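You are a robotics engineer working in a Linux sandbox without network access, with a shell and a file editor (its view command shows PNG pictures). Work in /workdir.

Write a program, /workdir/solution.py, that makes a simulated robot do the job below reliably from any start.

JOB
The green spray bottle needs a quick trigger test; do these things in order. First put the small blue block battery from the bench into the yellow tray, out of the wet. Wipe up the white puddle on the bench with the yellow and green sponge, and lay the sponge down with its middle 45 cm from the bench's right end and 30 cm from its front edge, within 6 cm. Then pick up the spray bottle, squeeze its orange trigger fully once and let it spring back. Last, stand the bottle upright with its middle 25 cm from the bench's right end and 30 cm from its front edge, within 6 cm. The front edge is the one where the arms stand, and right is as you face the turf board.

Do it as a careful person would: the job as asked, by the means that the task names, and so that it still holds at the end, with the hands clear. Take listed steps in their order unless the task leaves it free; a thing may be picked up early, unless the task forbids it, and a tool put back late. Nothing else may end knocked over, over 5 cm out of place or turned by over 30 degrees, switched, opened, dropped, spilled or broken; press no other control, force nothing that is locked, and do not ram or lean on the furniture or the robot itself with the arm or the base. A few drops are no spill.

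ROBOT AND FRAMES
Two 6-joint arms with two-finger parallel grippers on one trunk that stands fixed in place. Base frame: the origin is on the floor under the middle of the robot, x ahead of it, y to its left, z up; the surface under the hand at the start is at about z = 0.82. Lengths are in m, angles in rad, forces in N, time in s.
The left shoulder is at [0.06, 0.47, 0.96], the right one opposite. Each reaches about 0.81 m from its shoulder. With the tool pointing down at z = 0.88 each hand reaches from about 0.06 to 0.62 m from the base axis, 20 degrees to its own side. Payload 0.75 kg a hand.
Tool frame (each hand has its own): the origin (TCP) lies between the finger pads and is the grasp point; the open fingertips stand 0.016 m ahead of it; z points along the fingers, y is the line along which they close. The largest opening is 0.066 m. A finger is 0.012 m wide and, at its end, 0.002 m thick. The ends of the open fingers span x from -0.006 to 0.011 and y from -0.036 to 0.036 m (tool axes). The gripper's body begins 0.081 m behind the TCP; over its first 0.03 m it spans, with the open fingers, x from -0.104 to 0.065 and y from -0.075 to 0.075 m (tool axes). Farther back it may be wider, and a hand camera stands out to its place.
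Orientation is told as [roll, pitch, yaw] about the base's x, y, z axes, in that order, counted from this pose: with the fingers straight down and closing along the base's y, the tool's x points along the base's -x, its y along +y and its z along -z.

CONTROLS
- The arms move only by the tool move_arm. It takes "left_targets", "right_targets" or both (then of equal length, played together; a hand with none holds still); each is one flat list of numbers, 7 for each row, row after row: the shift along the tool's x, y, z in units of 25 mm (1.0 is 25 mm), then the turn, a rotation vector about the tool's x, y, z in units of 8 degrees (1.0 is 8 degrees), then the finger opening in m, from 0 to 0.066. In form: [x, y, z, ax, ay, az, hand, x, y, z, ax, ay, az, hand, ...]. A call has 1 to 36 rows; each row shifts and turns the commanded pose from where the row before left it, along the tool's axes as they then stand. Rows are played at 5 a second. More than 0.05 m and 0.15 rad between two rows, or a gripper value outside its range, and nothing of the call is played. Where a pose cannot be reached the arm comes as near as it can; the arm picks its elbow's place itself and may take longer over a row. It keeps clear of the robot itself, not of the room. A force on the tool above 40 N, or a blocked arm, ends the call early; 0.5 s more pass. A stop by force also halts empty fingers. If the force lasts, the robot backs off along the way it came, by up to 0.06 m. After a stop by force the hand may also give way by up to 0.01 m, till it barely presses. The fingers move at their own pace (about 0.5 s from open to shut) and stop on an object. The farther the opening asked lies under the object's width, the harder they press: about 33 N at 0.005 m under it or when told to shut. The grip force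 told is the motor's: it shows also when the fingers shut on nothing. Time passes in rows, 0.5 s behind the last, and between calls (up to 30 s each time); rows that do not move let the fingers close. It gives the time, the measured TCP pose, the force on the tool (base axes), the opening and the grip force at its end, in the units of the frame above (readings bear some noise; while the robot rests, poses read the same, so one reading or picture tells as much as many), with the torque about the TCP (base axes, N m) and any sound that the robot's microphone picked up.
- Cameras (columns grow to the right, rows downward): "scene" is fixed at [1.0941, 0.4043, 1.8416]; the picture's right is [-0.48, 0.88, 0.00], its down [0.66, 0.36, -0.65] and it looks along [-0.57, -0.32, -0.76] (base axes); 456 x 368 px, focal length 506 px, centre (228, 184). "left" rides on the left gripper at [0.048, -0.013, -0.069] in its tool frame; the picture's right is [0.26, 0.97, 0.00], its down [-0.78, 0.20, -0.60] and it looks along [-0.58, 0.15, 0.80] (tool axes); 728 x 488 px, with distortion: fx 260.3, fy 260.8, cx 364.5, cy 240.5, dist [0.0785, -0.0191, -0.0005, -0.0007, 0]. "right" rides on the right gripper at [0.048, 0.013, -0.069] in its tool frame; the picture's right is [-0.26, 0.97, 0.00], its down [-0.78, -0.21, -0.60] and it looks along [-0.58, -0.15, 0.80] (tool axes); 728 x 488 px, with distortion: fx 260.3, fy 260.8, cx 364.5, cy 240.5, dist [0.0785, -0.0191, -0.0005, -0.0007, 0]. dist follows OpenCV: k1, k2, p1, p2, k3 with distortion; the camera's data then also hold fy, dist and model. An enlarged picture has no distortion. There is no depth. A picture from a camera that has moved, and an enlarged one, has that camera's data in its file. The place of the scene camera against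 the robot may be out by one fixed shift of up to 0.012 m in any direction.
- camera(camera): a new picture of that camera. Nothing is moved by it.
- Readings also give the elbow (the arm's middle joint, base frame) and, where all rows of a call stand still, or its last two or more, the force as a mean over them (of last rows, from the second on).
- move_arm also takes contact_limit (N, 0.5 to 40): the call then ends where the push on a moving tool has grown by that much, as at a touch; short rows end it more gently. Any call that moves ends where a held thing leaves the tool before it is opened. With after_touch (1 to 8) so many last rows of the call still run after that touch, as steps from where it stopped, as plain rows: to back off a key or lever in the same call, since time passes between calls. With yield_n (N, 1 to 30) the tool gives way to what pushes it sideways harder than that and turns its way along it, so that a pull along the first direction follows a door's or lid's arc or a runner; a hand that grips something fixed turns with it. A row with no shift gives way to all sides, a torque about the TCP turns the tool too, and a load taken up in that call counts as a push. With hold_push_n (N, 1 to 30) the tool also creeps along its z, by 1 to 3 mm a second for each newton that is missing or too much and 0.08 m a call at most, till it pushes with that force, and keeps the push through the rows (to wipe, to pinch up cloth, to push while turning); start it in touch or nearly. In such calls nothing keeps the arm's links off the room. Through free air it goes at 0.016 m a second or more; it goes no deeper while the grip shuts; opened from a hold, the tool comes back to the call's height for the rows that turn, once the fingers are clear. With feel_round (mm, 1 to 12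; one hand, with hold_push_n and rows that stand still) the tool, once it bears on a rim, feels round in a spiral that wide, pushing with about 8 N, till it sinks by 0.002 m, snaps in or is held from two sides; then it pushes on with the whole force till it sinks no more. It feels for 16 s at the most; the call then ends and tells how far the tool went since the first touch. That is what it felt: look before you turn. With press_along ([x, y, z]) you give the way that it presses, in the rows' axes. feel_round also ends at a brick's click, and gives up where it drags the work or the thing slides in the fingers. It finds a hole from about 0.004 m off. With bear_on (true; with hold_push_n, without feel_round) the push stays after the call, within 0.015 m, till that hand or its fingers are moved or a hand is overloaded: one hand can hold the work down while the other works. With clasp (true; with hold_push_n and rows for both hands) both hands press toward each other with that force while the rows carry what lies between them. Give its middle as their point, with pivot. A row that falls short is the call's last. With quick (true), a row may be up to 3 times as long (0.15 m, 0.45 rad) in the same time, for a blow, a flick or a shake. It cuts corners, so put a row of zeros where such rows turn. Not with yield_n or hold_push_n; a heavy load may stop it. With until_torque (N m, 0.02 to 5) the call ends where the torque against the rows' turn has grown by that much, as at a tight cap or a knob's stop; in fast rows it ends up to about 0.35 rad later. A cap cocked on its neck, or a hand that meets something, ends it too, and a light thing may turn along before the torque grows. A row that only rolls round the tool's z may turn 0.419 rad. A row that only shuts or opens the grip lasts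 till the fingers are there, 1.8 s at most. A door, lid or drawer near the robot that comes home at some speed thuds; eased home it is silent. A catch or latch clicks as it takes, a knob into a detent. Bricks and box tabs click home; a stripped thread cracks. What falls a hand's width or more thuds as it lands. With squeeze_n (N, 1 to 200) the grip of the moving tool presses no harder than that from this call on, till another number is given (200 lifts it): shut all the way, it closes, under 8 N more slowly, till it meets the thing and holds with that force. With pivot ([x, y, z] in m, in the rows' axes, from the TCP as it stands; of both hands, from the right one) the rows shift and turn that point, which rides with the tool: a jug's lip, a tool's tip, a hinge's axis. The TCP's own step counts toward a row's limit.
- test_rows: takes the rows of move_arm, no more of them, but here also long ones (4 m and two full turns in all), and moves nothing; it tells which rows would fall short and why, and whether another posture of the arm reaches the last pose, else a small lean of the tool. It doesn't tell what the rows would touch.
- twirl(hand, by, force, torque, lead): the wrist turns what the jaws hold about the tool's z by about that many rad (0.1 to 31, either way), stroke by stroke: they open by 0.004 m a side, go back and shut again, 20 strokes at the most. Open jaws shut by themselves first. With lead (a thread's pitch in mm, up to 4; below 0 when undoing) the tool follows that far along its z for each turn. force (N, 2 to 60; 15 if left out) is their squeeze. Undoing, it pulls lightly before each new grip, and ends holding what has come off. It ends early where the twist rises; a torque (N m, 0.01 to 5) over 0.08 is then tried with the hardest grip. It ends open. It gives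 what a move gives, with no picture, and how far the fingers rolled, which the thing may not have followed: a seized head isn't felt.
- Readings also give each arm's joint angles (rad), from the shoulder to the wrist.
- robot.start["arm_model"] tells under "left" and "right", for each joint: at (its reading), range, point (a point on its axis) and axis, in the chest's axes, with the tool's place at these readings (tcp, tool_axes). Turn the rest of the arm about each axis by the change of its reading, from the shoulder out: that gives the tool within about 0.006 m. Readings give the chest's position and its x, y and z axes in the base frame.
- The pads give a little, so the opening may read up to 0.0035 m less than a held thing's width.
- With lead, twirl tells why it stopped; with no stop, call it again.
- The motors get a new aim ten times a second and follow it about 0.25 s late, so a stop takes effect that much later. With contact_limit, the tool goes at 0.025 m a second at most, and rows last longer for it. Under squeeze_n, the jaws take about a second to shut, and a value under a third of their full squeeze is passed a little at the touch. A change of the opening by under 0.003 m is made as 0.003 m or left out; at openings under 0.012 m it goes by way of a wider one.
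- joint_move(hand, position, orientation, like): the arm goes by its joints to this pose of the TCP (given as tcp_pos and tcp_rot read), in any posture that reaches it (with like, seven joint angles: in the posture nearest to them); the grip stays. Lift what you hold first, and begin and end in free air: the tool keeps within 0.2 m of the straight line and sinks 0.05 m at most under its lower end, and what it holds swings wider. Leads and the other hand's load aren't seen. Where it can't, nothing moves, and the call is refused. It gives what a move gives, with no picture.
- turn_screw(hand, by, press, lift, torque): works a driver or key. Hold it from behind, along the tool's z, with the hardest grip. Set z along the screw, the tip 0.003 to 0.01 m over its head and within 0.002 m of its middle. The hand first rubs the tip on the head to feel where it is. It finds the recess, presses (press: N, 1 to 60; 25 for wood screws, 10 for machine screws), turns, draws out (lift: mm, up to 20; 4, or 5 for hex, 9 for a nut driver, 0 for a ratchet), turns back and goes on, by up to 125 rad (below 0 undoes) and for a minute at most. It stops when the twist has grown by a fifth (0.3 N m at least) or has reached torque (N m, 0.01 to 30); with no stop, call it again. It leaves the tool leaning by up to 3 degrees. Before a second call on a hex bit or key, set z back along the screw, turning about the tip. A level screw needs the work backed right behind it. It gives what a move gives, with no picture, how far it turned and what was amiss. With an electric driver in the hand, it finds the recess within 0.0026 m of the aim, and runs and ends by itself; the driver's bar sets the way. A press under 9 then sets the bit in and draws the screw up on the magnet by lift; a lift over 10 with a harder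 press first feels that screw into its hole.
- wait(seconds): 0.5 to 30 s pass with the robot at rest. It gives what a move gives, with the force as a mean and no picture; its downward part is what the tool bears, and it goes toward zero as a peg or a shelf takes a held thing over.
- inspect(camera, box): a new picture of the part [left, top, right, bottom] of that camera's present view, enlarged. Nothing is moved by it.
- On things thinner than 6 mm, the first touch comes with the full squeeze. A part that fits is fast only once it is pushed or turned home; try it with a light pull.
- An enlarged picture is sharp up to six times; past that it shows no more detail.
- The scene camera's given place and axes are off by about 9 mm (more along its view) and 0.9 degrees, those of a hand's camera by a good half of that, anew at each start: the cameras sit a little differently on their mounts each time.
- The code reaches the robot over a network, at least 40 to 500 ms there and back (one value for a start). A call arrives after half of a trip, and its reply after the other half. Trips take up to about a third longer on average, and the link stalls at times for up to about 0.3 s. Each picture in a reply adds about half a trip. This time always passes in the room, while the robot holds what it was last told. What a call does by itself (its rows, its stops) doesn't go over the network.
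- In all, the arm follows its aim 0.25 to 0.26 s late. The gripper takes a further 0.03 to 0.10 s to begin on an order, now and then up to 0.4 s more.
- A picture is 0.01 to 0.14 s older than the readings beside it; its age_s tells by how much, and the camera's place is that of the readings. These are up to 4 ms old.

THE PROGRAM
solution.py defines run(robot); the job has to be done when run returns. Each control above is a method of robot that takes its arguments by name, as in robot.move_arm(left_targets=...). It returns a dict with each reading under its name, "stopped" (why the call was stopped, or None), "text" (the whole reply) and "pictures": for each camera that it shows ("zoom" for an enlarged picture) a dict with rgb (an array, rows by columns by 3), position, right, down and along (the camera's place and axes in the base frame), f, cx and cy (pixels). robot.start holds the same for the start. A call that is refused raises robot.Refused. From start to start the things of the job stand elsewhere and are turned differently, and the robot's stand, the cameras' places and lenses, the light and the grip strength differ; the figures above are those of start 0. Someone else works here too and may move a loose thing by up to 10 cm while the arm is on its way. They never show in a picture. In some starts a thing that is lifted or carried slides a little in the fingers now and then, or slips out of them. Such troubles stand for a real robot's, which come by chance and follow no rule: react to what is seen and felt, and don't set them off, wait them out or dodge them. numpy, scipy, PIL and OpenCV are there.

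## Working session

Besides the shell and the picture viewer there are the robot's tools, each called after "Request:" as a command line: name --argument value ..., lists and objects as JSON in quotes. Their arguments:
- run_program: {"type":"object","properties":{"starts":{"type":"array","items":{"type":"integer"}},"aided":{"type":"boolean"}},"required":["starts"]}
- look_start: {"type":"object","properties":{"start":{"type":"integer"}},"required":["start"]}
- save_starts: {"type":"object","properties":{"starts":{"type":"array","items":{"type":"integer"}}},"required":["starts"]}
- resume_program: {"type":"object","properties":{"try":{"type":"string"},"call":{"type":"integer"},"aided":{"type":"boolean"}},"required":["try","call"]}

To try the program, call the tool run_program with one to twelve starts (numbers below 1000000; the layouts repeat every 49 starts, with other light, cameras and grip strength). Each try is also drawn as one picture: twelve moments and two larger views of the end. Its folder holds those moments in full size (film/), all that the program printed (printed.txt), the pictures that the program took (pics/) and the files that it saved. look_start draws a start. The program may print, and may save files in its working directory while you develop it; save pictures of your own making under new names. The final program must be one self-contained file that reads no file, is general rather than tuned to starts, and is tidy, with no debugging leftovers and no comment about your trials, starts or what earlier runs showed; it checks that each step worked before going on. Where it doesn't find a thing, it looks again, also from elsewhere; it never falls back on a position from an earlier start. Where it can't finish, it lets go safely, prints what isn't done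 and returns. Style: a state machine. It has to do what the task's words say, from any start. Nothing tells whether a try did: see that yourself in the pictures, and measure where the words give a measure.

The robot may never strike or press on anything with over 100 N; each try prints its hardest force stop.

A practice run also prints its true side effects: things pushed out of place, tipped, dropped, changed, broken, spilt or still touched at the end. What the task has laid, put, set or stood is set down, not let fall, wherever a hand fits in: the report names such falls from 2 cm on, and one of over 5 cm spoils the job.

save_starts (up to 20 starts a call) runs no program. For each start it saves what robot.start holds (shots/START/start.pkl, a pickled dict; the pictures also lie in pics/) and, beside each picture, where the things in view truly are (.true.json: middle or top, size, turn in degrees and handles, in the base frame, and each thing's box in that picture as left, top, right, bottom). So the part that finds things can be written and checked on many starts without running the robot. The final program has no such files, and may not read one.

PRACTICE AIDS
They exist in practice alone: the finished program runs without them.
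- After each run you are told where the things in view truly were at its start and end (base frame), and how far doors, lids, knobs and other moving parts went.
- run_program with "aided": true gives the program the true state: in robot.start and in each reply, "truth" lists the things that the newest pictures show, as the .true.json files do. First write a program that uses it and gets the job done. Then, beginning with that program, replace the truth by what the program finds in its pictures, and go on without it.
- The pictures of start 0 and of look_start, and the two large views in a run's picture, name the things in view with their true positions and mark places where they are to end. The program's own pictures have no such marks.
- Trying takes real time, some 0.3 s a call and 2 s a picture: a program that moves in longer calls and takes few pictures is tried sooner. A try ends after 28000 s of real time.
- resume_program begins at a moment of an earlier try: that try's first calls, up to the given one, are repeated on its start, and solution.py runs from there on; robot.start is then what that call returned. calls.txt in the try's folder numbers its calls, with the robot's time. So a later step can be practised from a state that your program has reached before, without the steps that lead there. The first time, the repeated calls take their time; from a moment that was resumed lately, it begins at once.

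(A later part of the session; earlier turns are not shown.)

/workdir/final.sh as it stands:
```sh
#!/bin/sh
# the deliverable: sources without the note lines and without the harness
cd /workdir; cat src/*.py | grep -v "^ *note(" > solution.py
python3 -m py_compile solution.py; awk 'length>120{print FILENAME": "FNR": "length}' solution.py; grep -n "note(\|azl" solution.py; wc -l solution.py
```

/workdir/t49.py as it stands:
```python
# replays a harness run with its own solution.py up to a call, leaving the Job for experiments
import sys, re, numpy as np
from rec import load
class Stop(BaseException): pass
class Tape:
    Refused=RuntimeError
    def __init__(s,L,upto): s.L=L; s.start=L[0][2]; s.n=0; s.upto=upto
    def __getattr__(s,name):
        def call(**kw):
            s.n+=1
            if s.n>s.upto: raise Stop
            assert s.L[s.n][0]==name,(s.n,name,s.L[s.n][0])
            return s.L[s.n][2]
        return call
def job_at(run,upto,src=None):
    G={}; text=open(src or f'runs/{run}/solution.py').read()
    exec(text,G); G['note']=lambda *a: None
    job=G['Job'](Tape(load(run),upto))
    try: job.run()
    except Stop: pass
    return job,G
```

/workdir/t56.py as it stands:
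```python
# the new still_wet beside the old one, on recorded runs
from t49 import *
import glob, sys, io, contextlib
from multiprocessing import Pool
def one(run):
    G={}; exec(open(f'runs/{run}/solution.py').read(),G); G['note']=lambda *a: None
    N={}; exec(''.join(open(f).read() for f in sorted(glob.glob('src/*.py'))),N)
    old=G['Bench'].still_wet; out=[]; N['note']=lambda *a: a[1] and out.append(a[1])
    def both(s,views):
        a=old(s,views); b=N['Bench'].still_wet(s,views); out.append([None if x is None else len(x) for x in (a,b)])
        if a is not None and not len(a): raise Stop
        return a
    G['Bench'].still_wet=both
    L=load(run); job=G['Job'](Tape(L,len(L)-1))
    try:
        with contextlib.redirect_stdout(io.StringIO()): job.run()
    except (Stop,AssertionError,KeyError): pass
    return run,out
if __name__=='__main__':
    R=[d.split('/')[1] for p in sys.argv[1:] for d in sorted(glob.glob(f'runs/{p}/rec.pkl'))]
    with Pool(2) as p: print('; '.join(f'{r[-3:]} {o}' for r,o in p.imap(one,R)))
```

```bash
cd /workdir && cat src/60_job.py
```

```text
# ---------------------------------------------------------------- the job

STEPS = ('put the battery into the tray', 'wipe up the puddle', 'lay the sponge in its place',
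         'squeeze the trigger', 'stand the bottle in its place')
STOW, WIPE, LAY, SQUEEZE, STAND = STEPS
# Points on the bench at which the hands look first, and those at which they look when something is missing.
LOOKOUTS = ((0.27, -0.3), (0.52, -0.14), (0.36, -0.04), (0.27, 0.16), (0.53, 0.22))
MORE_LOOKOUTS = ((0.48, -0.35), (0.3, -0.18), (0.6, 0.0), (0.45, 0.08), (0.4, 0.36))
GOAL_LIMIT = 0.047
# Metres a row; the tall bottle, which tips easily, goes slowly.
CARRY_PACE, BOTTLE_PACE = 0.018, 0.008
SPONGE_GRIP = 0.044
SHALLOW_HOLD = 0.202
WIPE_PRESS = 0.005
MOST_RELAYS = 2
MOST_VISITS = 10

Held = namedtuple('Held', 'hand name grip')


def chosen(choice, what):
    if choice is None:
        raise Setback(f'no way was found to {what}')
    return choice.result


class Job:
    """A state machine: each state is a method that does one step, checks it and returns the next state."""

    def __init__(self, robot):
        self.robot, self.bench = robot, Bench()
        self.left, self.right = Hand(robot, 'left'), Hand(robot, 'right')
        self.left.twin, self.right.twin = self.right, self.left
        self.done = set()
        self.held = None
        self.battery_upset = self.battery_laid = False
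        self.visits = Counter()

    def run(self):
        state = self.rise
        while state:
            self.visits[state] += 1
            if state != self.choose and self.visits[state] > MOST_VISITS:
                state = self.finish
            try:
                state = state()
            except (Setback, self.robot.Refused, LookupError, ValueError) as setback:
                print(f'{state.__name__}: {setback}')
                note('SETBACK', state.__name__, setback)
                state = None if state == self.finish else self.recover
        for step in STEPS:
            if step not in self.done:
                print('not done:', step)

    # ------------------------------------------------------------ moving and looking

    def holds(self, hand):
        return self.held is not None and self.held.hand is hand

    def go(self, hand, pose):
        """Takes a hand, with what it holds, round the obstacles to a pose."""
        load, without, pace = (), [], 0.03
        if self.holds(hand):
            load, without = load_of(self.held.name, self.held.grip), [self.held.name]
            pace = BOTTLE_PACE if self.held.name in POSTURES else CARRY_PACE
        Planner(hand, self.bench.blocks(without) + hand.twin.blocks(), hand.width, load).go(pose, pace)

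    def park(self, hand):
        """Takes an empty hand to its own side, high above the bench."""
        shoulder = hand.linkage.shoulder
        pose = Pose([0.27, 0.85 * shoulder[1], 1.12], tool_axes(-0.7 * shoulder[1], 0.2))
        bent_up = hand.linkage.solve(hand.read)[3] < 0
        if not bent_up and np.linalg.norm(hand.pose.p - pose.p) > 0.05:
            self.go(hand, pose)
        if bent_up or not hand.aim_known:
            hand.swing(pose)

    def withdraw(self, hand):
        """Opens a hand, draws it back from whatever it is at, and parks it."""
        if hand.opening < OPEN:
            hand.grip(OPEN)
        if 'sponge' in self.bench.things and np.linalg.norm(hand.pose.p - self.bench.things['sponge'].p) < 0.055:
            self.leave_sponge(hand)
        pose = hand.pose
        if abs(pose.R[2, 2]) < 0.35:
            hand.creep(pose.backed(0.05), 0.01)
            hand.move(pose.backed(0.14))
        elif pose.p[2] < 1.06:
            ways = (pose.above(0.05), pose.raised(0.05), pose.backed(0.05))
            hand.creep(max(ways, key=lambda way: min(0.0, hand.linkage.slack(way))), 0.01)
        self.park(hand)

    def look(self, hand):
        view = hand.look()
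        if self.bench.wet is not None and STOW not in self.done:
            view.discount(self.bench.wet)
        return view

    def view(self, hand):
        """A hand's view without what it holds."""
        view = self.look(hand)
        if self.holds(hand):
            view.hide(KINDS[self.held.name].shape, (self.held.grip * hand.mount).inverse(), 8)
        return view

    def look_at(self, hand, point, far):
        self.go(hand, chosen(plan_lookout(self.bench, hand, point, far), 'look at the bench there'))
        return self.view(hand)

    def look_for_wet(self, hand):
        views = []
        for far in (0.36, 0.25, 0.47):
            views.append(self.look_at(hand, self.bench.wet.mean(axis=0), far))
            wet = self.bench.still_wet(views)
            if wet is not None:
                return wet
        raise Setback("the puddle's place is not in sight")

    def locate(self, hand, name, view=None):
        """Measures a thing and the hand's error anew; tells whether the thing is about where it was taken to be."""
        view, known, kind = view or self.view(hand), self.bench.things[name], KINDS[name]
        if name == 'battery':
            self.bench.hide_walls(view, known.p)
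        guesses = [known] + search_bench(view, kind.shape, known.p, 0.03, known.yaw + np.radians([-12, 0, 12]))
        in_place = sight(view, name, guesses, 0.03)
        found = list(filter(None, [in_place] + sightings(view, name, 0.03)))
        if not found:
            raise Setback(f'the {name} is not in sight')
        # A partly hidden outline fits in several places, so the place known before is favoured.
        best = max(found, key=lambda sighting: sighting.score * (1.3 if sighting is in_place else 1.0))
        note('   locate options', [(s is in_place, round(float(s.score), 1), (1000 * (s.pose.p - known.p)[:2]).round().tolist()) for s in found])
        hand.error += best.correction
        view.tool = nudged(view.tool, best.correction)
        turned = wrap(best.pose.yaw - known.yaw, kind.period)
        self.bench.things[name] = Pose(best.pose.p, turn_z(known.yaw + turned))
        note('locate', name, best.pose.p[:2], 'moved', 1000*(best.pose.p - known.p)[:2], np.degrees(turned), 'score', best.score, 'err', 1000*hand.error[:3], np.degrees(hand.error[3:]))
        return np.linalg.norm(best.pose.p - known.p) < 0.025 and abs(turned) < 0.25

    def approach(self, hand, name, stations):
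        """Goes through poses given in a thing's frame and looks from each; tells whether the thing stayed put."""
        self.park(hand.twin)
        self.go(hand, self.bench.things[name] * stations[0])
        for station in stations[1:]:
            if not self.locate(hand, name):
                break
            hand.creep(self.bench.things[name] * station, 0.01)
        else:
            if self.locate(hand, name):
                return True
        hand.move(hand.pose.above(0.05), pace=0.015)
        return False

    def take(self, hand, name, opening, width):
        """Shuts the jaws on a thing and lifts it a little."""
        hand.grip(opening)
        if not hand.holding or abs(hand.width - width) > 0.009:
            raise Setback(f'the jaws missed the {name}')
        grip = self.bench.things[name].inverse() * hand.pose
        self.held = Held(hand, name, squared(grip) if name in ('sponge', 'bottle') else grip)
        hand.creep(hand.pose.raised(0.025), 0.008)
        del self.bench.things[name]
        self.check_grip()

    def check_grip(self):
        """Sees how the thing now sits in the fingers; the sponge, squashed out of shape, is only felt."""
        hand, name, grip = self.held
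        if not hand.holding:
            raise Setback(f'the {name} has left the fingers')
        if name == 'sponge':
            return
        view, kind, fits = self.look(hand), KINDS[name], []
        for guess in (grip, grip.raised(0.016) if name == 'bottle' else squared(grip)):
            pose, share = fit_free(view, kind.shape, hand.pose * guess.inverse(), kind.handle, 0.015)
            fits.append((share, pose.inverse() * hand.pose))
        share, seen = max(fits, key=lambda fit: fit[0])
        shift = np.linalg.norm(seen.inverse()(kind.handle) - grip.inverse()(kind.handle))
        note('in hand', name, share, 1000*(seen.inverse()(kind.handle) - grip.inverse()(kind.handle)), np.degrees(turn_vector(grip.R.T @ seen.R)))
        if share > (0.5 if shift > 0.007 or seen.angle_to(grip) > 0.09 else 0.7):
            self.held = Held(hand, name, seen)
            if name == 'bottle' and grip(FINGERTIP)[2] < SHALLOW_HOLD <= seen(FINGERTIP)[2]:
                raise Setback('the bottle has slid down in the fingers')

    def set_down(self, place, opening=OPEN):
        """Carries what is held to a place on the bench, sets it down there, lets go and sees where it is."""
        hand, name, _ = self.held
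        self.go(hand, (place * self.held.grip).raised(0.025))
        self.check_grip()
        hand.touch_down(place * self.held.grip)
        self.bench.things[name] = place
        self.let_go(NECK_OPENING if name in FALLEN else opening)
        self.locate(hand, name)

    def let_go(self, opening):
        """Opens the jaws and draws the hand off the thing, so that the camera sees it."""
        hand, name, _ = self.held
        hand.grip(opening)
        self.held = None
        if name == 'sponge':
            self.leave_sponge(hand)
        elif name == 'battery':
            hand.creep(hand.pose.raised(0.045), 0.012)
        hand.creep(hand.pose.backed(0.065), 0.012)

    def leave_sponge(self, hand):
        """Lifts the open jaws off the sponge. If they are askew it sticks: they shut over it to feel for that."""
        pose = start = hand.pose
        for roll in np.radians([4, -4, 8, -8, 0]):
            hand.creep(pose.raised(0.034))
            hand.grip(SPONGE_GRIP)
            stuck = hand.holding
            note('leave sponge', stuck, hand.width)
            if stuck:
                pose = Pose(start.p, turn(roll * heading(start.azimuth)) @ start.R)
                hand.creep(pose, floor=np.inf)
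            hand.grip(OPEN)
            if not stuck:
                return
        raise Setback('the sponge sticks between the fingers')

    # ------------------------------------------------------------ states

    def rise(self):
        """Takes both hands straight up, over everything that stands on the bench."""
        for hand in (self.left, self.right):
            hand.creep(hand.pose.raised(max(0.0, 1.11 - hand.pose.p[2])), 0.012)
        return self.survey

    def survey(self):
        """Looks the bench over with both hands, and again from elsewhere for what has not been found."""
        bench, KINDS['battery'] = self.bench, FLAT_BATTERY
        found = {name: [] for name in KINDS if name != 'battery' or not (STOW in self.done or self.battery_upset)}
        views = {self.right: [], self.left: []}
        for points in (lambda: LOOKOUTS, lambda: self.hints(bench.missing(found)), lambda: MORE_LOOKOUTS):
            for point in sorted(points(), key=lambda point: point[1]):
                hand = self.left if point[1] > 0.03 else self.right
                self.park(hand.twin)
                lookout = plan_lookout(bench, hand, point, 0.36)
                if lookout:
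                    self.go(hand, lookout.result)
                    views[hand].append(self.look(hand))
                    for name in found:
                        found[name] += sightings(views[hand][-1], name, 0.06)
            errors, things = adjust(views, credible(found), 0.06)
            for hand, error in errors.items():
                hand.error += error
            bench.update(things, views[self.right] + views[self.left])
            note('survey', {k: np.round([*p.p[:2], np.degrees(p.yaw)], 3).tolist() for k, p in things.items()}, [round(float(strength(agreeing(g, KINDS[k].period))), 1) for k, g in found.items()], bench.front, bench.right, bench.wet is not None and (len(bench.wet), bench.wet.mean(0)[:2].round(3).tolist()), [h.error[2:3].round(4).tolist() + np.degrees(h.error[3:]).round(1).tolist() + [h.mount_found] for h in views])
            if self.battery_laid and 'battery' in found and 'tray' in things and bench.battery_in_tray(bench.views):
                self.done.add(STOW)
                del found['battery']
                things.pop('battery', None)
            if not bench.missing(found) and bench.wet is not None:
                return self.pick_fallen if bench.posture in FALLEN else self.review
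        if bench.missing(found) == {'battery'} and bench.wet is not None:
            return self.seek_battery
        raise Setback('not everything has been found')

    def hints(self, names):
        """Where the scene camera sees the things that the hands have not found."""
        view = View(self.robot.camera(camera='scene')['pictures']['scene'])
        return [sighting.pose.p for name in names for sighting in sightings(view, name, 0.01)[:1]]

    def review(self):
        """Goes by the survey as to what lies in its place; with nothing left to do, the job is at its end."""
        for before, step, name in ((WIPE, LAY, 'sponge'), (SQUEEZE, STAND, 'bottle')):
            self.done.discard(step)
            if before in self.done and self.bench.off_goal(name) < GOAL_LIMIT:
                self.done.add(step)
        return self.finish if self.done == set(STEPS) else self.choose

    def choose(self):
        """Picks the next step from what is done and what is in hand."""
        name = self.held and self.held.name
        if name == 'sponge':
            return self.lay_sponge if WIPE in self.done else self.wipe
        if name == 'bottle':
            if LAY not in self.done:
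                return self.put_bottle_aside
            return self.stand_bottle if SQUEEZE in self.done else self.squeeze_trigger
        if STOW not in self.done and 'battery' not in self.bench.things:
            return self.seek_battery
        for step, state in ((STOW, self.pick_battery), (WIPE, self.map_puddle), (LAY, self.pick_sponge),
                            (STAND, self.pick_bottle)):
            if step not in self.done:
                return state
        return self.survey

    def seek_battery(self):
        """Looks closely at a battery that has fallen, and so may lie askew, on another thing or in the tray."""
        bench = self.bench
        for spot in bench.blue_spots():
            hand, views = self.left if spot[1] > 0.03 else self.right, []
            self.park(hand.twin)
            for angle in np.radians([90, -90, 180]) + hand.linkage.bearing(spot):
                with suppress(Setback):
                    views.append(self.look_at(hand, spot + 0.05 * heading(angle), 0.19))
                    bench.hide_walls(views[-1], spot)
            middle = fit_tumbled(views, spot)
            if middle:
                KINDS['battery'], bench.things['battery'] = askew_battery(middle)
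                return self.choose
        if bench.battery_in_tray(bench.views):
            return self.leave_battery
        raise Setback('the battery has not been found')

    def leave_battery(self):
        """The battery stays as it lies in the tray: it was laid there, or it fell there and cannot be taken up."""
        if not self.battery_laid:
            print('the battery fell into the tray and could not be set down anew')
        self.bench.things.pop('battery', None)
        self.done.add(STOW)
        return self.choose

    def pick_battery(self):
        bench, left, right = self.bench, self.left, self.right
        if bench.tray_room is None:
            self.park(right)
            view = self.look_at(left, bench.things['tray'].p, 0.22)
            self.locate(left, 'tray', view)
            bench.map_tray([view])
        hand, following, choice = left, self.stow_battery, plan_battery(bench, left, partial(plan_tray, bench, left))
        if bench.in_tray(bench.things['battery']):
            if choice is None or self.battery_laid or self.visits[self.pick_battery] >= MOST_VISITS:
                return self.leave_battery
        elif choice is None or choice.cost > RELAY_COST and self.visits[self.hand_on] < MOST_RELAYS:
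            # The right arm costs more, since it has to get past the bottle.
            for giver, extra in ((left, RELAY_COST), (right, 1.5 * RELAY_COST)):
                relay = plan_battery(bench, giver, partial(plan_relay, bench, giver, left, 'battery'))
                if relay and (choice is None or relay.cost + extra < choice.cost):
                    hand, following, choice = giver, self.hand_on, Choice(relay.cost + extra, relay.result)
        if choice is None:
            return self.make_room
        grip, width = choice.result, battery_width(choice.result)
        note('battery plan', hand.side, following.__name__, choice.cost, azl(grip))
        hand.opening = battery_opening(bench, width)
        if not self.approach(hand, 'battery', battery_stations(grip)):
            return self.pick_battery
        hand.settle(bench.things['battery'] * grip, 0.002)
        self.battery_laid = False
        self.take(hand, 'battery', 0.0, width)
        flat = flat_grip(self.held.grip)
        if flat and KINDS['battery'] is not FLAT_BATTERY:
            KINDS['battery'], self.held = FLAT_BATTERY, Held(hand, 'battery', flat)
            note('laid flat', flat.p, azl(flat))
        return following

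    def hand_on(self):
        """Lays the battery where the left hand can take it well by its sides."""
        hand, name, grip = self.held
        self.set_down(chosen(plan_relay(self.bench, hand, self.left, name, grip), f'hand the {name} on'))
        return self.choose if KINDS[name] is FLAT_BATTERY else self.survey

    def stow_battery(self):
        bench, hand = self.bench, self.left
        choice = plan_tray(bench, hand, self.held.grip)
        if choice is None:
            return self.hand_on
        note('tray plan', choice.cost, choice.result.p, azl(choice.result))
        battery = choice.result * self.held.grip.inverse()
        far, near, over = tray_stations(choice.result)
        if not self.approach(hand, 'tray', [far]):
            return self.stow_battery
        hand.creep(bench.things['tray'] * near, 0.01)
        with suppress(Setback):
            if not self.locate(hand, 'tray'):
                return self.stow_battery
        hand.creep(bench.things['tray'] * over, 0.01)
        self.check_grip()
        hand.touch_down(bench.things['tray'] * battery * self.held.grip)
        self.battery_laid = True
        self.let_go(hand.width + 0.01)
        hand.opening = OPEN
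        view = self.look_at(hand, bench.things['tray'].p, 0.22)
        self.locate(hand, 'tray', view)
        if not bench.battery_in_tray([view]):
            raise Setback('the battery is not in the tray')
        self.done.add(STOW)
        return self.choose

    def map_puddle(self):
        """Looks at the puddle anew, since anything that has come into it has spread it."""
        self.park(self.left)
        with suppress(Setback):
            self.bench.add_wet(self.look_for_wet(self.right))
            note('puddle', len(self.bench.wet))
        return self.pick_sponge

    def pick_sponge(self):
        bench, hand = self.bench, self.left

        def later(grip):
            lay = plan_goal(bench, hand, 'sponge', grip)
            return lay if WIPE in self.done else lay and both(lay, plan_strokes(bench, hand, grip))

        choice = plan_sponge(bench, hand, later)
        if choice is None:
            return self.make_room
        entry = choice.result
        note('sponge plan', choice.cost, azl(entry[-1]))
        hand.opening = OPEN
        if not self.approach(hand, 'sponge', entry[:3]):
            return self.pick_sponge
        sponge = bench.things['sponge']
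        hand.settle(sponge * entry[3])
        hand.settle(sponge * entry[4], 0.002)
        hand.creep(sponge * entry[5])
        pushed = sponge.shifted(sponge.R[:, 1] * entry[6].p[1])
        seen, share = fit_free(hand.look(), SPONGE, pushed, KINDS['sponge'].handle, 0.01)
        note('sponge entry', share, 1000*pushed.inverse()(seen.p), np.degrees(turn_vector(pushed.R.T @ seen.R)))
        if share < 0.45 or abs(seen.R[2, 1]) > np.radians(3.5):
            raise Setback('a finger has come down on the sponge')
        hand.settle(sponge * entry[6], 0.003)
        bench.things['sponge'] = pushed
        self.take(hand, 'sponge', SPONGE_GRIP, SPONGE_GRIP + 0.002)
        return self.choose

    def wipe(self):
        bench, hand = self.bench, self.held.hand
        choice = plan_strokes(bench, hand, self.held.grip)
        strokes = chosen(choice, 'wipe the puddle')
        note('wipe plan', choice.cost, np.degrees(strokes[0].yaw), [p.p[:2].round(3).tolist() for p in strokes])
        self.go(hand, (strokes[0] * self.held.grip).raised(0.025))
        self.check_grip()
        grip = self.held.grip
        hand.touch_down(strokes[0] * grip)
        level = min(0.003, hand.pose.p[2] - (strokes[0] * grip).p[2])
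        note('pressed', hand.pose.p[2] - (strokes[0] * grip).p[2])
        poses = [(stroke * grip).raised(level) for stroke in strokes]
        for start, end in zip(poses, poses[1:]):
            hand.rub(start, end, WIPE_PRESS)
        hand.creep(hand.pose.raised(0.025), 0.008)
        self.check_grip()
        self.go(hand, (chosen(plan_goal(bench, hand, 'sponge', grip), 'lay the sponge down') * grip).raised(0.025))
        bench.things['sponge'] = hand.pose * grip.inverse()
        wet = self.look_for_wet(hand.twin)
        del bench.things['sponge']
        self.park(hand.twin)
        note('still wet', len(wet))
        if not len(wet):
            bench.dry = True
            self.done.add(WIPE)
            return self.choose
        before, bench.wet = bench.wet, wet
        if len(wet) > 0.8 * len(before):
            raise Setback('the sponge does not take the puddle up')
        return self.choose

    def lay_sponge(self):
        hand, name, grip = self.held
        self.set_down(chosen(plan_goal(self.bench, hand, name, grip), 'lay the sponge down'))
        if self.bench.off_goal(name) < GOAL_LIMIT:
            self.done.add(LAY)
        return self.choose

    def make_room(self):
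        """With no way to a thing, the bottle is put aside; if it stands there already, the arms may stretch farther."""
        bench = self.bench
        if bench.posture == 'bottle' and np.linalg.norm(bench.things['bottle'].p[:2] - bench.aside) > 0.065:
            return self.pick_bottle
        for hand in (self.left, self.right):
            hand.linkage.most_stretch = min(0.99, hand.linkage.most_stretch + 0.01)
        return self.survey

    def pick_bottle(self):
        """Takes the bottle by its head: for the test, to stand it, or to put it aside."""
        bench, hand = self.bench, self.right

        def later(grip):
            stand = plan_goal(bench, hand, 'bottle', grip)
            return stand if SQUEEZE in self.done else stand and both(stand, plan_squeeze(bench, hand, self.left, grip))

        choice = (LAY in self.done and plan_bottle(bench, hand, later)
                  or plan_bottle(bench, hand, lambda grip: plan_aside(bench, hand, 'bottle', grip), range(-24, 25, 8)))
        grip = chosen(choice, 'take the bottle')
        note('bottle plan', choice.cost, azl(grip))
        hand.opening = OPEN
        if not self.approach(hand, 'bottle', [grip.backed(0.07), grip.backed(0.04)]):
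            return self.pick_bottle
        hand.settle(bench.things['bottle'] * grip, 0.002)
        self.take(hand, 'bottle', 0.0, 0.027)
        return self.choose

    def put_bottle_aside(self):
        hand, name, grip = self.held
        self.set_down(chosen(plan_aside(self.bench, hand, name, grip), 'put the bottle aside'))
        return self.pick_fallen if name in FALLEN else self.choose

    def squeeze_trigger(self):
        """The right hand holds the bottle up, and the left pinches its trigger against its neck."""
        holder, pincher = self.right, self.left
        choice = plan_squeeze(self.bench, holder, pincher, self.held.grip)
        if choice is None:
            return self.put_bottle_aside
        self.park(pincher)
        self.go(holder, choice.result.raised(0.025 - SQUEEZE_LIFT) * self.held.grip)
        self.check_grip()
        holder.creep(choice.result * self.held.grip, 0.01)
        bottle = holder.pose * self.held.grip.inverse()
        pincher.opening = OPEN
        pincher.swing((bottle * PINCH).backed(0.14))
        for back, radius in ((0.14, 0.05), (0.08, 0.015), (0.048, 0.01), (0.028, 0.01)):
            pincher.creep((bottle * PINCH_ENTRY).backed(back), 0.01)
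            seen, share = fit_free(pincher.look(), BOTTLE, bottle, (0.0, 0.0, 0.17), radius)
            note('pinch look', share, 1000*(seen([0, 0, .17]) - bottle([0, 0, .17])), np.degrees(turn_vector(seen.R @ bottle.R.T)))
            if share < 0.5 or pincher.linkage.slack(seen * PINCH) < -0.005:
                raise Setback('the bottle is not seen where it is held')
            bottle = seen
        pincher.settle((bottle * PINCH_ENTRY).backed(0.028))
        pincher.creep(bottle * PINCH_ENTRY, 0.006)
        pincher.settle(bottle * PINCH, 0.003)
        clicks = pincher.clicks
        with suppress(Setback):
            pincher.grip(0.0)
        if pincher.clicks == clicks and not 0.04 < pincher.width < 0.0475:
            raise Setback('the trigger has not gone home')
        self.done.add(SQUEEZE)
        self.withdraw(pincher)
        return self.choose

    def stand_bottle(self):
        self.check_grip()
        hand, name, grip = self.held
        hand.creep(hand.pose.raised(BENCH_Z + 0.025 - (hand.pose * grip.inverse()).p[2]), 0.01)
        choice = plan_goal(self.bench, hand, name, grip)
        if choice is None:
            return self.put_bottle_aside
        self.set_down(choice.result)
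        if self.bench.off_goal(name) < GOAL_LIMIT:
            self.done.add(STAND)
        return self.choose

    def pick_fallen(self):
        """Takes the fallen bottle by its neck: to raise it, or to lay it where there is room for that."""
        bench, name = self.bench, self.bench.posture
        for hand, then in ((self.right, plan_raising), (self.left, plan_raising), (self.right, plan_aside)):
            choice = plan_neck(bench, hand, name, partial(then, bench, hand, name))
            if choice:
                break
        else:
            return self.make_room
        grip = choice.result
        note('neck plan', hand.side, then.__name__, choice.cost, azl(grip))
        hand.opening = NECK_OPENING
        if not self.approach(hand, name, battery_stations(grip)):
            return self.pick_fallen
        lowest = (bench.things[name] * grip).raised(-TIP_CLEARANCE)
        with suppress(Setback):
            hand.touch_down(lowest, 0.012)
        hand.creep(hand.pose.raised(0.001), floor=np.inf)
        self.take(hand, name, 0.0, 0.027)
        return self.raise_bottle

    def raise_bottle(self):
        hand, name, grip = self.held
        choice = plan_raising(self.bench, hand, name, grip)
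        if choice is None:
            return self.put_bottle_aside
        for pose in choice.result:
            hand.move(pose * self.held.grip, pace=BOTTLE_PACE)
            self.check_grip()
        bottle = choice.result[-1] * FALLEN[name]
        self.held = Held(hand, 'bottle', FALLEN[name].inverse() * self.held.grip)
        self.set_down(Pose.on_bench(*bottle.p[:2], bottle.yaw), NECK_OPENING)
        return self.survey

    def recover(self):
        """Frees the hands after a setback, so that the bench can be looked over anew."""
        self.battery_upset = 'battery' in (*self.bench.things, self.held and self.held.name)
        if self.held and not self.held.hand.holding:
            self.held = None
        for hand in (self.left, self.right):
            hand.mishaps.append(hand.pose)
            if not self.holds(hand):
                self.withdraw(hand)
        return self.put_by if self.held else self.survey

    def put_by(self):
        """Sets down close by what is held; a bottle that has slid till it stands on the bench is just let go."""
        hand, name, grip = self.held
        thing = hand.pose * grip.inverse()
        if name == 'bottle' and thing.p[2] < BENCH_Z + 0.008 and thing.R[2, 2] > 0.99:
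            self.bench.things[name] = Pose.on_bench(*thing.p[:2], thing.yaw)
            self.let_go(OPEN)
        else:
            choice = plan_placing(self.bench, hand, name, grip, spots_near(thing.p, 0.15, 0.03),
                                  lambda yaw: 100 * abs(wrap(yaw - thing.yaw)))
            self.set_down(chosen(choice, f'put the {name} by'))
        return self.survey

    def finish(self):
        """Sets down whatever is still held and takes both hands clear."""
        if self.held and self.held.hand.holding:
            hand, name, grip = self.held
            hand.touch_down(resting(name, hand.pose * grip.inverse(), BENCH_Z) * grip)
        self.held = None
        for hand in (self.left, self.right):
            self.withdraw(hand)


def run(robot):
    Job(robot).run()
```

```bash
cd /workdir && cat src/55_bench.py && ls runs | tail -45
```

```text
# ---------------------------------------------------------------- the bench

# Where the middles have to end: so far from the bench's front edge and so far from its right end.
GOALS = {'sponge': (0.30, 0.45), 'bottle': (0.30, 0.25)}
TRAY_FLOOR = 0.003
TRAY_WALLS = [('yellow', box(x, y, (0.0, 0.04)) * [side, side, 1]) for side in (1, -1)
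              for x, y in (((0.072, 0.075), (-0.06, 0.06)), ((-0.075, 0.075), (0.057, 0.06)))]
TRAY_GRID = level_grid((-0.074, 0.075), (-0.06, 0.061), 0.002, 0.011)


class Bench:
    """What has been seen of the bench: its edges, the things on it, the puddle and the room in the tray."""

    def __init__(self):
        self.things, self.views = {}, []
        self.front = self.right = self.wet = self.tray_room = None
        self.dry = False

    def goal(self, name):
        return np.array([self.front, self.right]) + GOALS[name]

    @property
    def aside(self):
        """The spot at which the bottle is out of the way."""
        return np.array([self.front + 0.17, self.right + 0.11])

    @property
    def posture(self):
        """The name under which the bottle has been found, or None."""
        return next((name for name in self.things if name in POSTURES), None)

    def missing(self, names):
        return set(names) - set(self.things) - (POSTURES if self.posture else set())

    def off_goal(self, name):
        return float(np.linalg.norm(self.things[name].p[:2] - self.goal(name)))

    def blocks(self, without=()):
        """The obstacles; beyond the strip where the job's things lie, the bench counts as crowded."""
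        found = [block(WORLD, (0.74, -1, 0), (1.5, 1, 2))]
        if self.front is None or 'tray' not in self.things:
            found.append(block(WORLD, (0.15, -1, 0), (1.5, 1, BENCH_Z + 0.17)))
        else:
            back = max(self.front + 0.4, self.things.get('battery', WORLD).p[0] + 0.055,
                       *(self.things.get(name, WORLD)(FALLEN_NECK)[0] + 0.035 for name in FALLEN))
            left = self.things['tray'].p[1]
            found = [block(WORLD, (self.front + 0.55, -1, 0), (1.5, 1, 2)),
                     block(WORLD, (back, -1, 0), (1.5, 1, BENCH_Z + 0.135)),
                     block(WORLD, (self.front, left + 0.24, 0), (1.5, 1, BENCH_Z + 0.17))]
        if not POSTURES & {*self.things, *without}:
            found.append(block(WORLD, (0.15, -0.6, 0), (1.5, 0.08, BENCH_Z + 0.228)))
        for name, pose in self.things.items():
            if name not in without:
                found += blocks_of(TRAY_WALLS if name == 'tray' else KINDS[name].shape, pose)
        return found

    def wet_blocks(self):
        return [] if self.dry else [block(WORLD, self.wet.min(axis=0), self.wet.max(axis=0))]

    def update(self, things, views):
        """Takes over what a survey has found, and seeks the edges and the puddle as long as they are unknown."""
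        if 'tray' in things and 'tray' in self.things:
            turned = things['tray'].yaw - self.things['tray'].yaw
            things['tray'] = things['tray'].moved([0, 0, wrap(turned, np.pi) - turned])
        self.things, self.views = things, views
        if self.front is None:
            grid = level_grid((0.08, 0.45), (-0.3, 0.4), 0.004)
            self.front = wood_begins(*colour_at(views, 'wood', grid, things), grid[:, 0, 0])
        if self.front is not None and self.right is None:
            grid = level_grid((self.front + 0.02, self.front + 0.35), (-0.7, -0.15), 0.004).swapaxes(0, 1)
            self.right = wood_begins(*colour_at(views, 'wood', grid, things), grid[:, 0, 1])
        if self.right is not None and self.wet is None and self.posture:
            grid = level_grid((self.front + 0.01, self.front + 0.38), (self.right + 0.02, self.right + 0.8), 0.003)
            white, weight = colour_at(views, 'white', grid, things)
            for patch in patches((white > 0.5) & (weight > 0.1), 170)[:1]:
                self.wet = grid[patch]

    def still_wet(self, views):
        """The points of the white patches at the puddle's place, or None if the views do not show that place."""
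        low = np.maximum(self.wet.min(axis=0)[:2] - 0.09, [self.front + 0.008, self.right + 0.008])
        grid = level_grid(*zip(low, self.wet.max(axis=0)[:2] + 0.09), 0.003)
        off = KDTree(self.wet).query(grid)[0]
        white, weight = colour_at(views, 'white', grid, self.things)
        if np.mean(weight[off < 0.005] > 0.1) < 0.9:
            return None
        found = [patch for patch in patches((white > 0.5) & (weight > 0.1), 6)
                 if off[patch].min() < (0.022 if patch.sum() < 60 else 0.05)]
        note('patches', [(int(p.sum()), round(float(off[p].min()), 3)) for p in patches((white > 0.5) & (weight > 0.1), 6)])
        return grid[sum(found, np.zeros(off.shape, bool))]

    def add_wet(self, points):
        self.wet = np.vstack([self.wet, points[KDTree(self.wet).query(points)[0] > 0.015]])

    def map_tray(self, views):
        """Notes for each point of the tray's floor how far off the nearest fitting lies."""
        yellow, weight = colour_at(views, 'yellow', self.things['tray'](TRAY_GRID), {})
        taken = (yellow < 0.5) | (weight < 0.05)
        self.tray_room = 0.002 * cv2.distanceTransform((~taken).astype(np.uint8), cv2.DIST_L2, 5)

    def room_in_tray(self, points):
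        """The room at points that are given in the tray's frame."""
        cells = (points[..., 1::-1] - TRAY_GRID[0, 0, 1::-1]) / 0.002
        return sample(self.tray_room, cells)

    def blue_spots(self):
        """Where the survey shows something blue on the job's part of the bench, the likeliest place first."""
        grid = level_grid((self.front, self.front + 0.46), (self.right, self.right + 0.95), 0.004, BENCH_Z + 0.02)
        blue = colour_at(self.views, 'blue', grid, {})[0].astype(np.float32)
        return [grid[patch].mean(axis=0) for patch in patches(cv2.GaussianBlur(blue, (0, 0), 2) > 0.08, 10)[:2]]

    def in_tray(self, pose):
        return bool(np.all(np.abs(self.things['tray'].inverse()(pose.p)[:2]) < [0.066, 0.051]))

    def hide_walls(self, view, spot):
        """Masks those walls of the tray that stand between the camera and a spot."""
        tray = self.things['tray']
        for wall in TRAY_WALLS:
            outward = wall[1].mean(axis=0) * [1, 1, 0]
            if np.prod((tray.inverse()([view.camera.p, spot]) - outward) @ outward) < 0:
                view.hide([wall], view.camera.inverse() * tray, 3)

    def battery_in_tray(self, views):
        points = self.things['tray'](TRAY_GRID[2:-2, 2:-2]) + 0.009 * UP
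        blue, white = (colour_at(views, colour, points, {})[0] for colour in ('blue', 'white'))
        return any((blue[patch] > 0.5).sum() > 15 for patch in patches(blue + white > 0.5, 100))
036_start213
037_start213
038_start213
039_start213
040_start224
040_start225
040_start226
040_start227
040_start228
040_start229
040_start230
040_start231
040_start232
040_start233
040_start234
040_start235
041_start236
041_start237
041_start238
041_start239
041_start240
041_start241
041_start242
041_start243
041_start244
041_start245
041_start246
041_start248
042_start236
042_start238
042_start244
043_start253
043_start255
043_start265
043_start274
043_start277
043_start281
043_start285
043_start287
043_start289
043_start293
043_start295
043_start297
044_start287
045_start287
```

```bash
cd /workdir && time python3 t56.py '040_*' '042_*' '043_*' 2>&1 | tail -20
```

```text
224 [[0, 0]]; 225 [[0, 0]]; 226 [[0, 0]]; 227 [[0, 0]]; 228 [[0, 0]]; 229 [[0, 0]]; 230 [[0, 0]]; 231 [[0, 0]]; 232 [[0, 0]]; 233 [[(8, 0.124)], [0, 0]]; 234 [[0, 0]]; 235 [[0, 0]]; 236 [[0, 0]]; 238 [[0, 0]]; 244 []; 253 [[(17, 0.101), (7, 0.131)], [0, 0]]; 255 [[0, 0]]; 265 [[0, 0]]; 274 [[0, 0]]; 277 [[0, 0]]; 281 [[0, 0]]; 285 [[0, 0]]; 287 []; 289 [[0, 0]]; 293 [[(18, 0.049)], [0, 0]]; 295 [[0, 0]]; 297 [[0, 0]]
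real	2m56.284s
user	5m19.940s
sys	0m1.331s
```

```bash
cd /workdir && ./final.sh && python3 lint.py && md5sum solution.py && cp solution.py old/solution_046.py && rm -rf old/src_046 && cp -r src old/src_046 && grep -n "open(\|pickle\|import " solution.py && sed -n 1,60p solution.py
```

```text
2127 solution.py
undefined set()
d69c635e728e6c9c1621a9ec7ef53d4c  solution.py
7:from collections import Counter, namedtuple
8:from contextlib import suppress
9:from functools import partial
10:from itertools import product
12:import cv2
13:import numpy as np
14:from scipy.spatial import KDTree
15:from scipy.spatial.transform import Rotation
"""Trigger test of a spray bottle, done by two arms that find everything with their hand cameras.

The battery goes into the tray, the puddle is wiped up and the sponge laid in its place; then one hand holds
the bottle while the other squeezes its trigger, and the bottle is stood in its place. The steps are the states
of Job. After a setback the hands are freed and the bench is looked over anew.
"""
from collections import Counter, namedtuple
from contextlib import suppress
from functools import partial
from itertools import product

import cv2
import numpy as np
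from scipy.spatial import KDTree
from scipy.spatial.transform import Rotation

BENCH_Z = 0.82
UP = np.array([0.0, 0.0, 1.0])
TOOL_DOWN = np.diag([-1.0, 1.0, -1.0])
OPEN = 0.066


class Setback(Exception):
    """A step did not go as planned."""


# ---------------------------------------------------------------- geometry

def turn(vector):
    """Rotation matrix of a rotation vector."""
    return cv2.Rodrigues(np.asarray(vector, float).reshape(3, 1))[0]


def turn_z(angle):
    return turn([0.0, 0.0, angle])


def turn_vector(matrix):
    return Rotation.from_matrix(matrix).as_rotvec()


def wrap(angle, period=2 * np.pi):
    return (angle + period / 2) % period - period / 2


def cross(a, b):
    return np.array([a[1] * b[2] - a[2] * b[1], a[2] * b[0] - a[0] * b[2], a[0] * b[1] - a[1] * b[0]])


def heading(angle):
    return np.array([np.cos(angle), np.sin(angle), 0.0])


def tool_axes(azimuth, lean):
    """Fingers down, their tips swung out toward azimuth by lean; the jaws close across."""
    return turn_z(azimuth) @ turn([0.0, -lean, 0.0]) @ TOOL_DOWN


class Pose:
    """A place p and axes R."""
```

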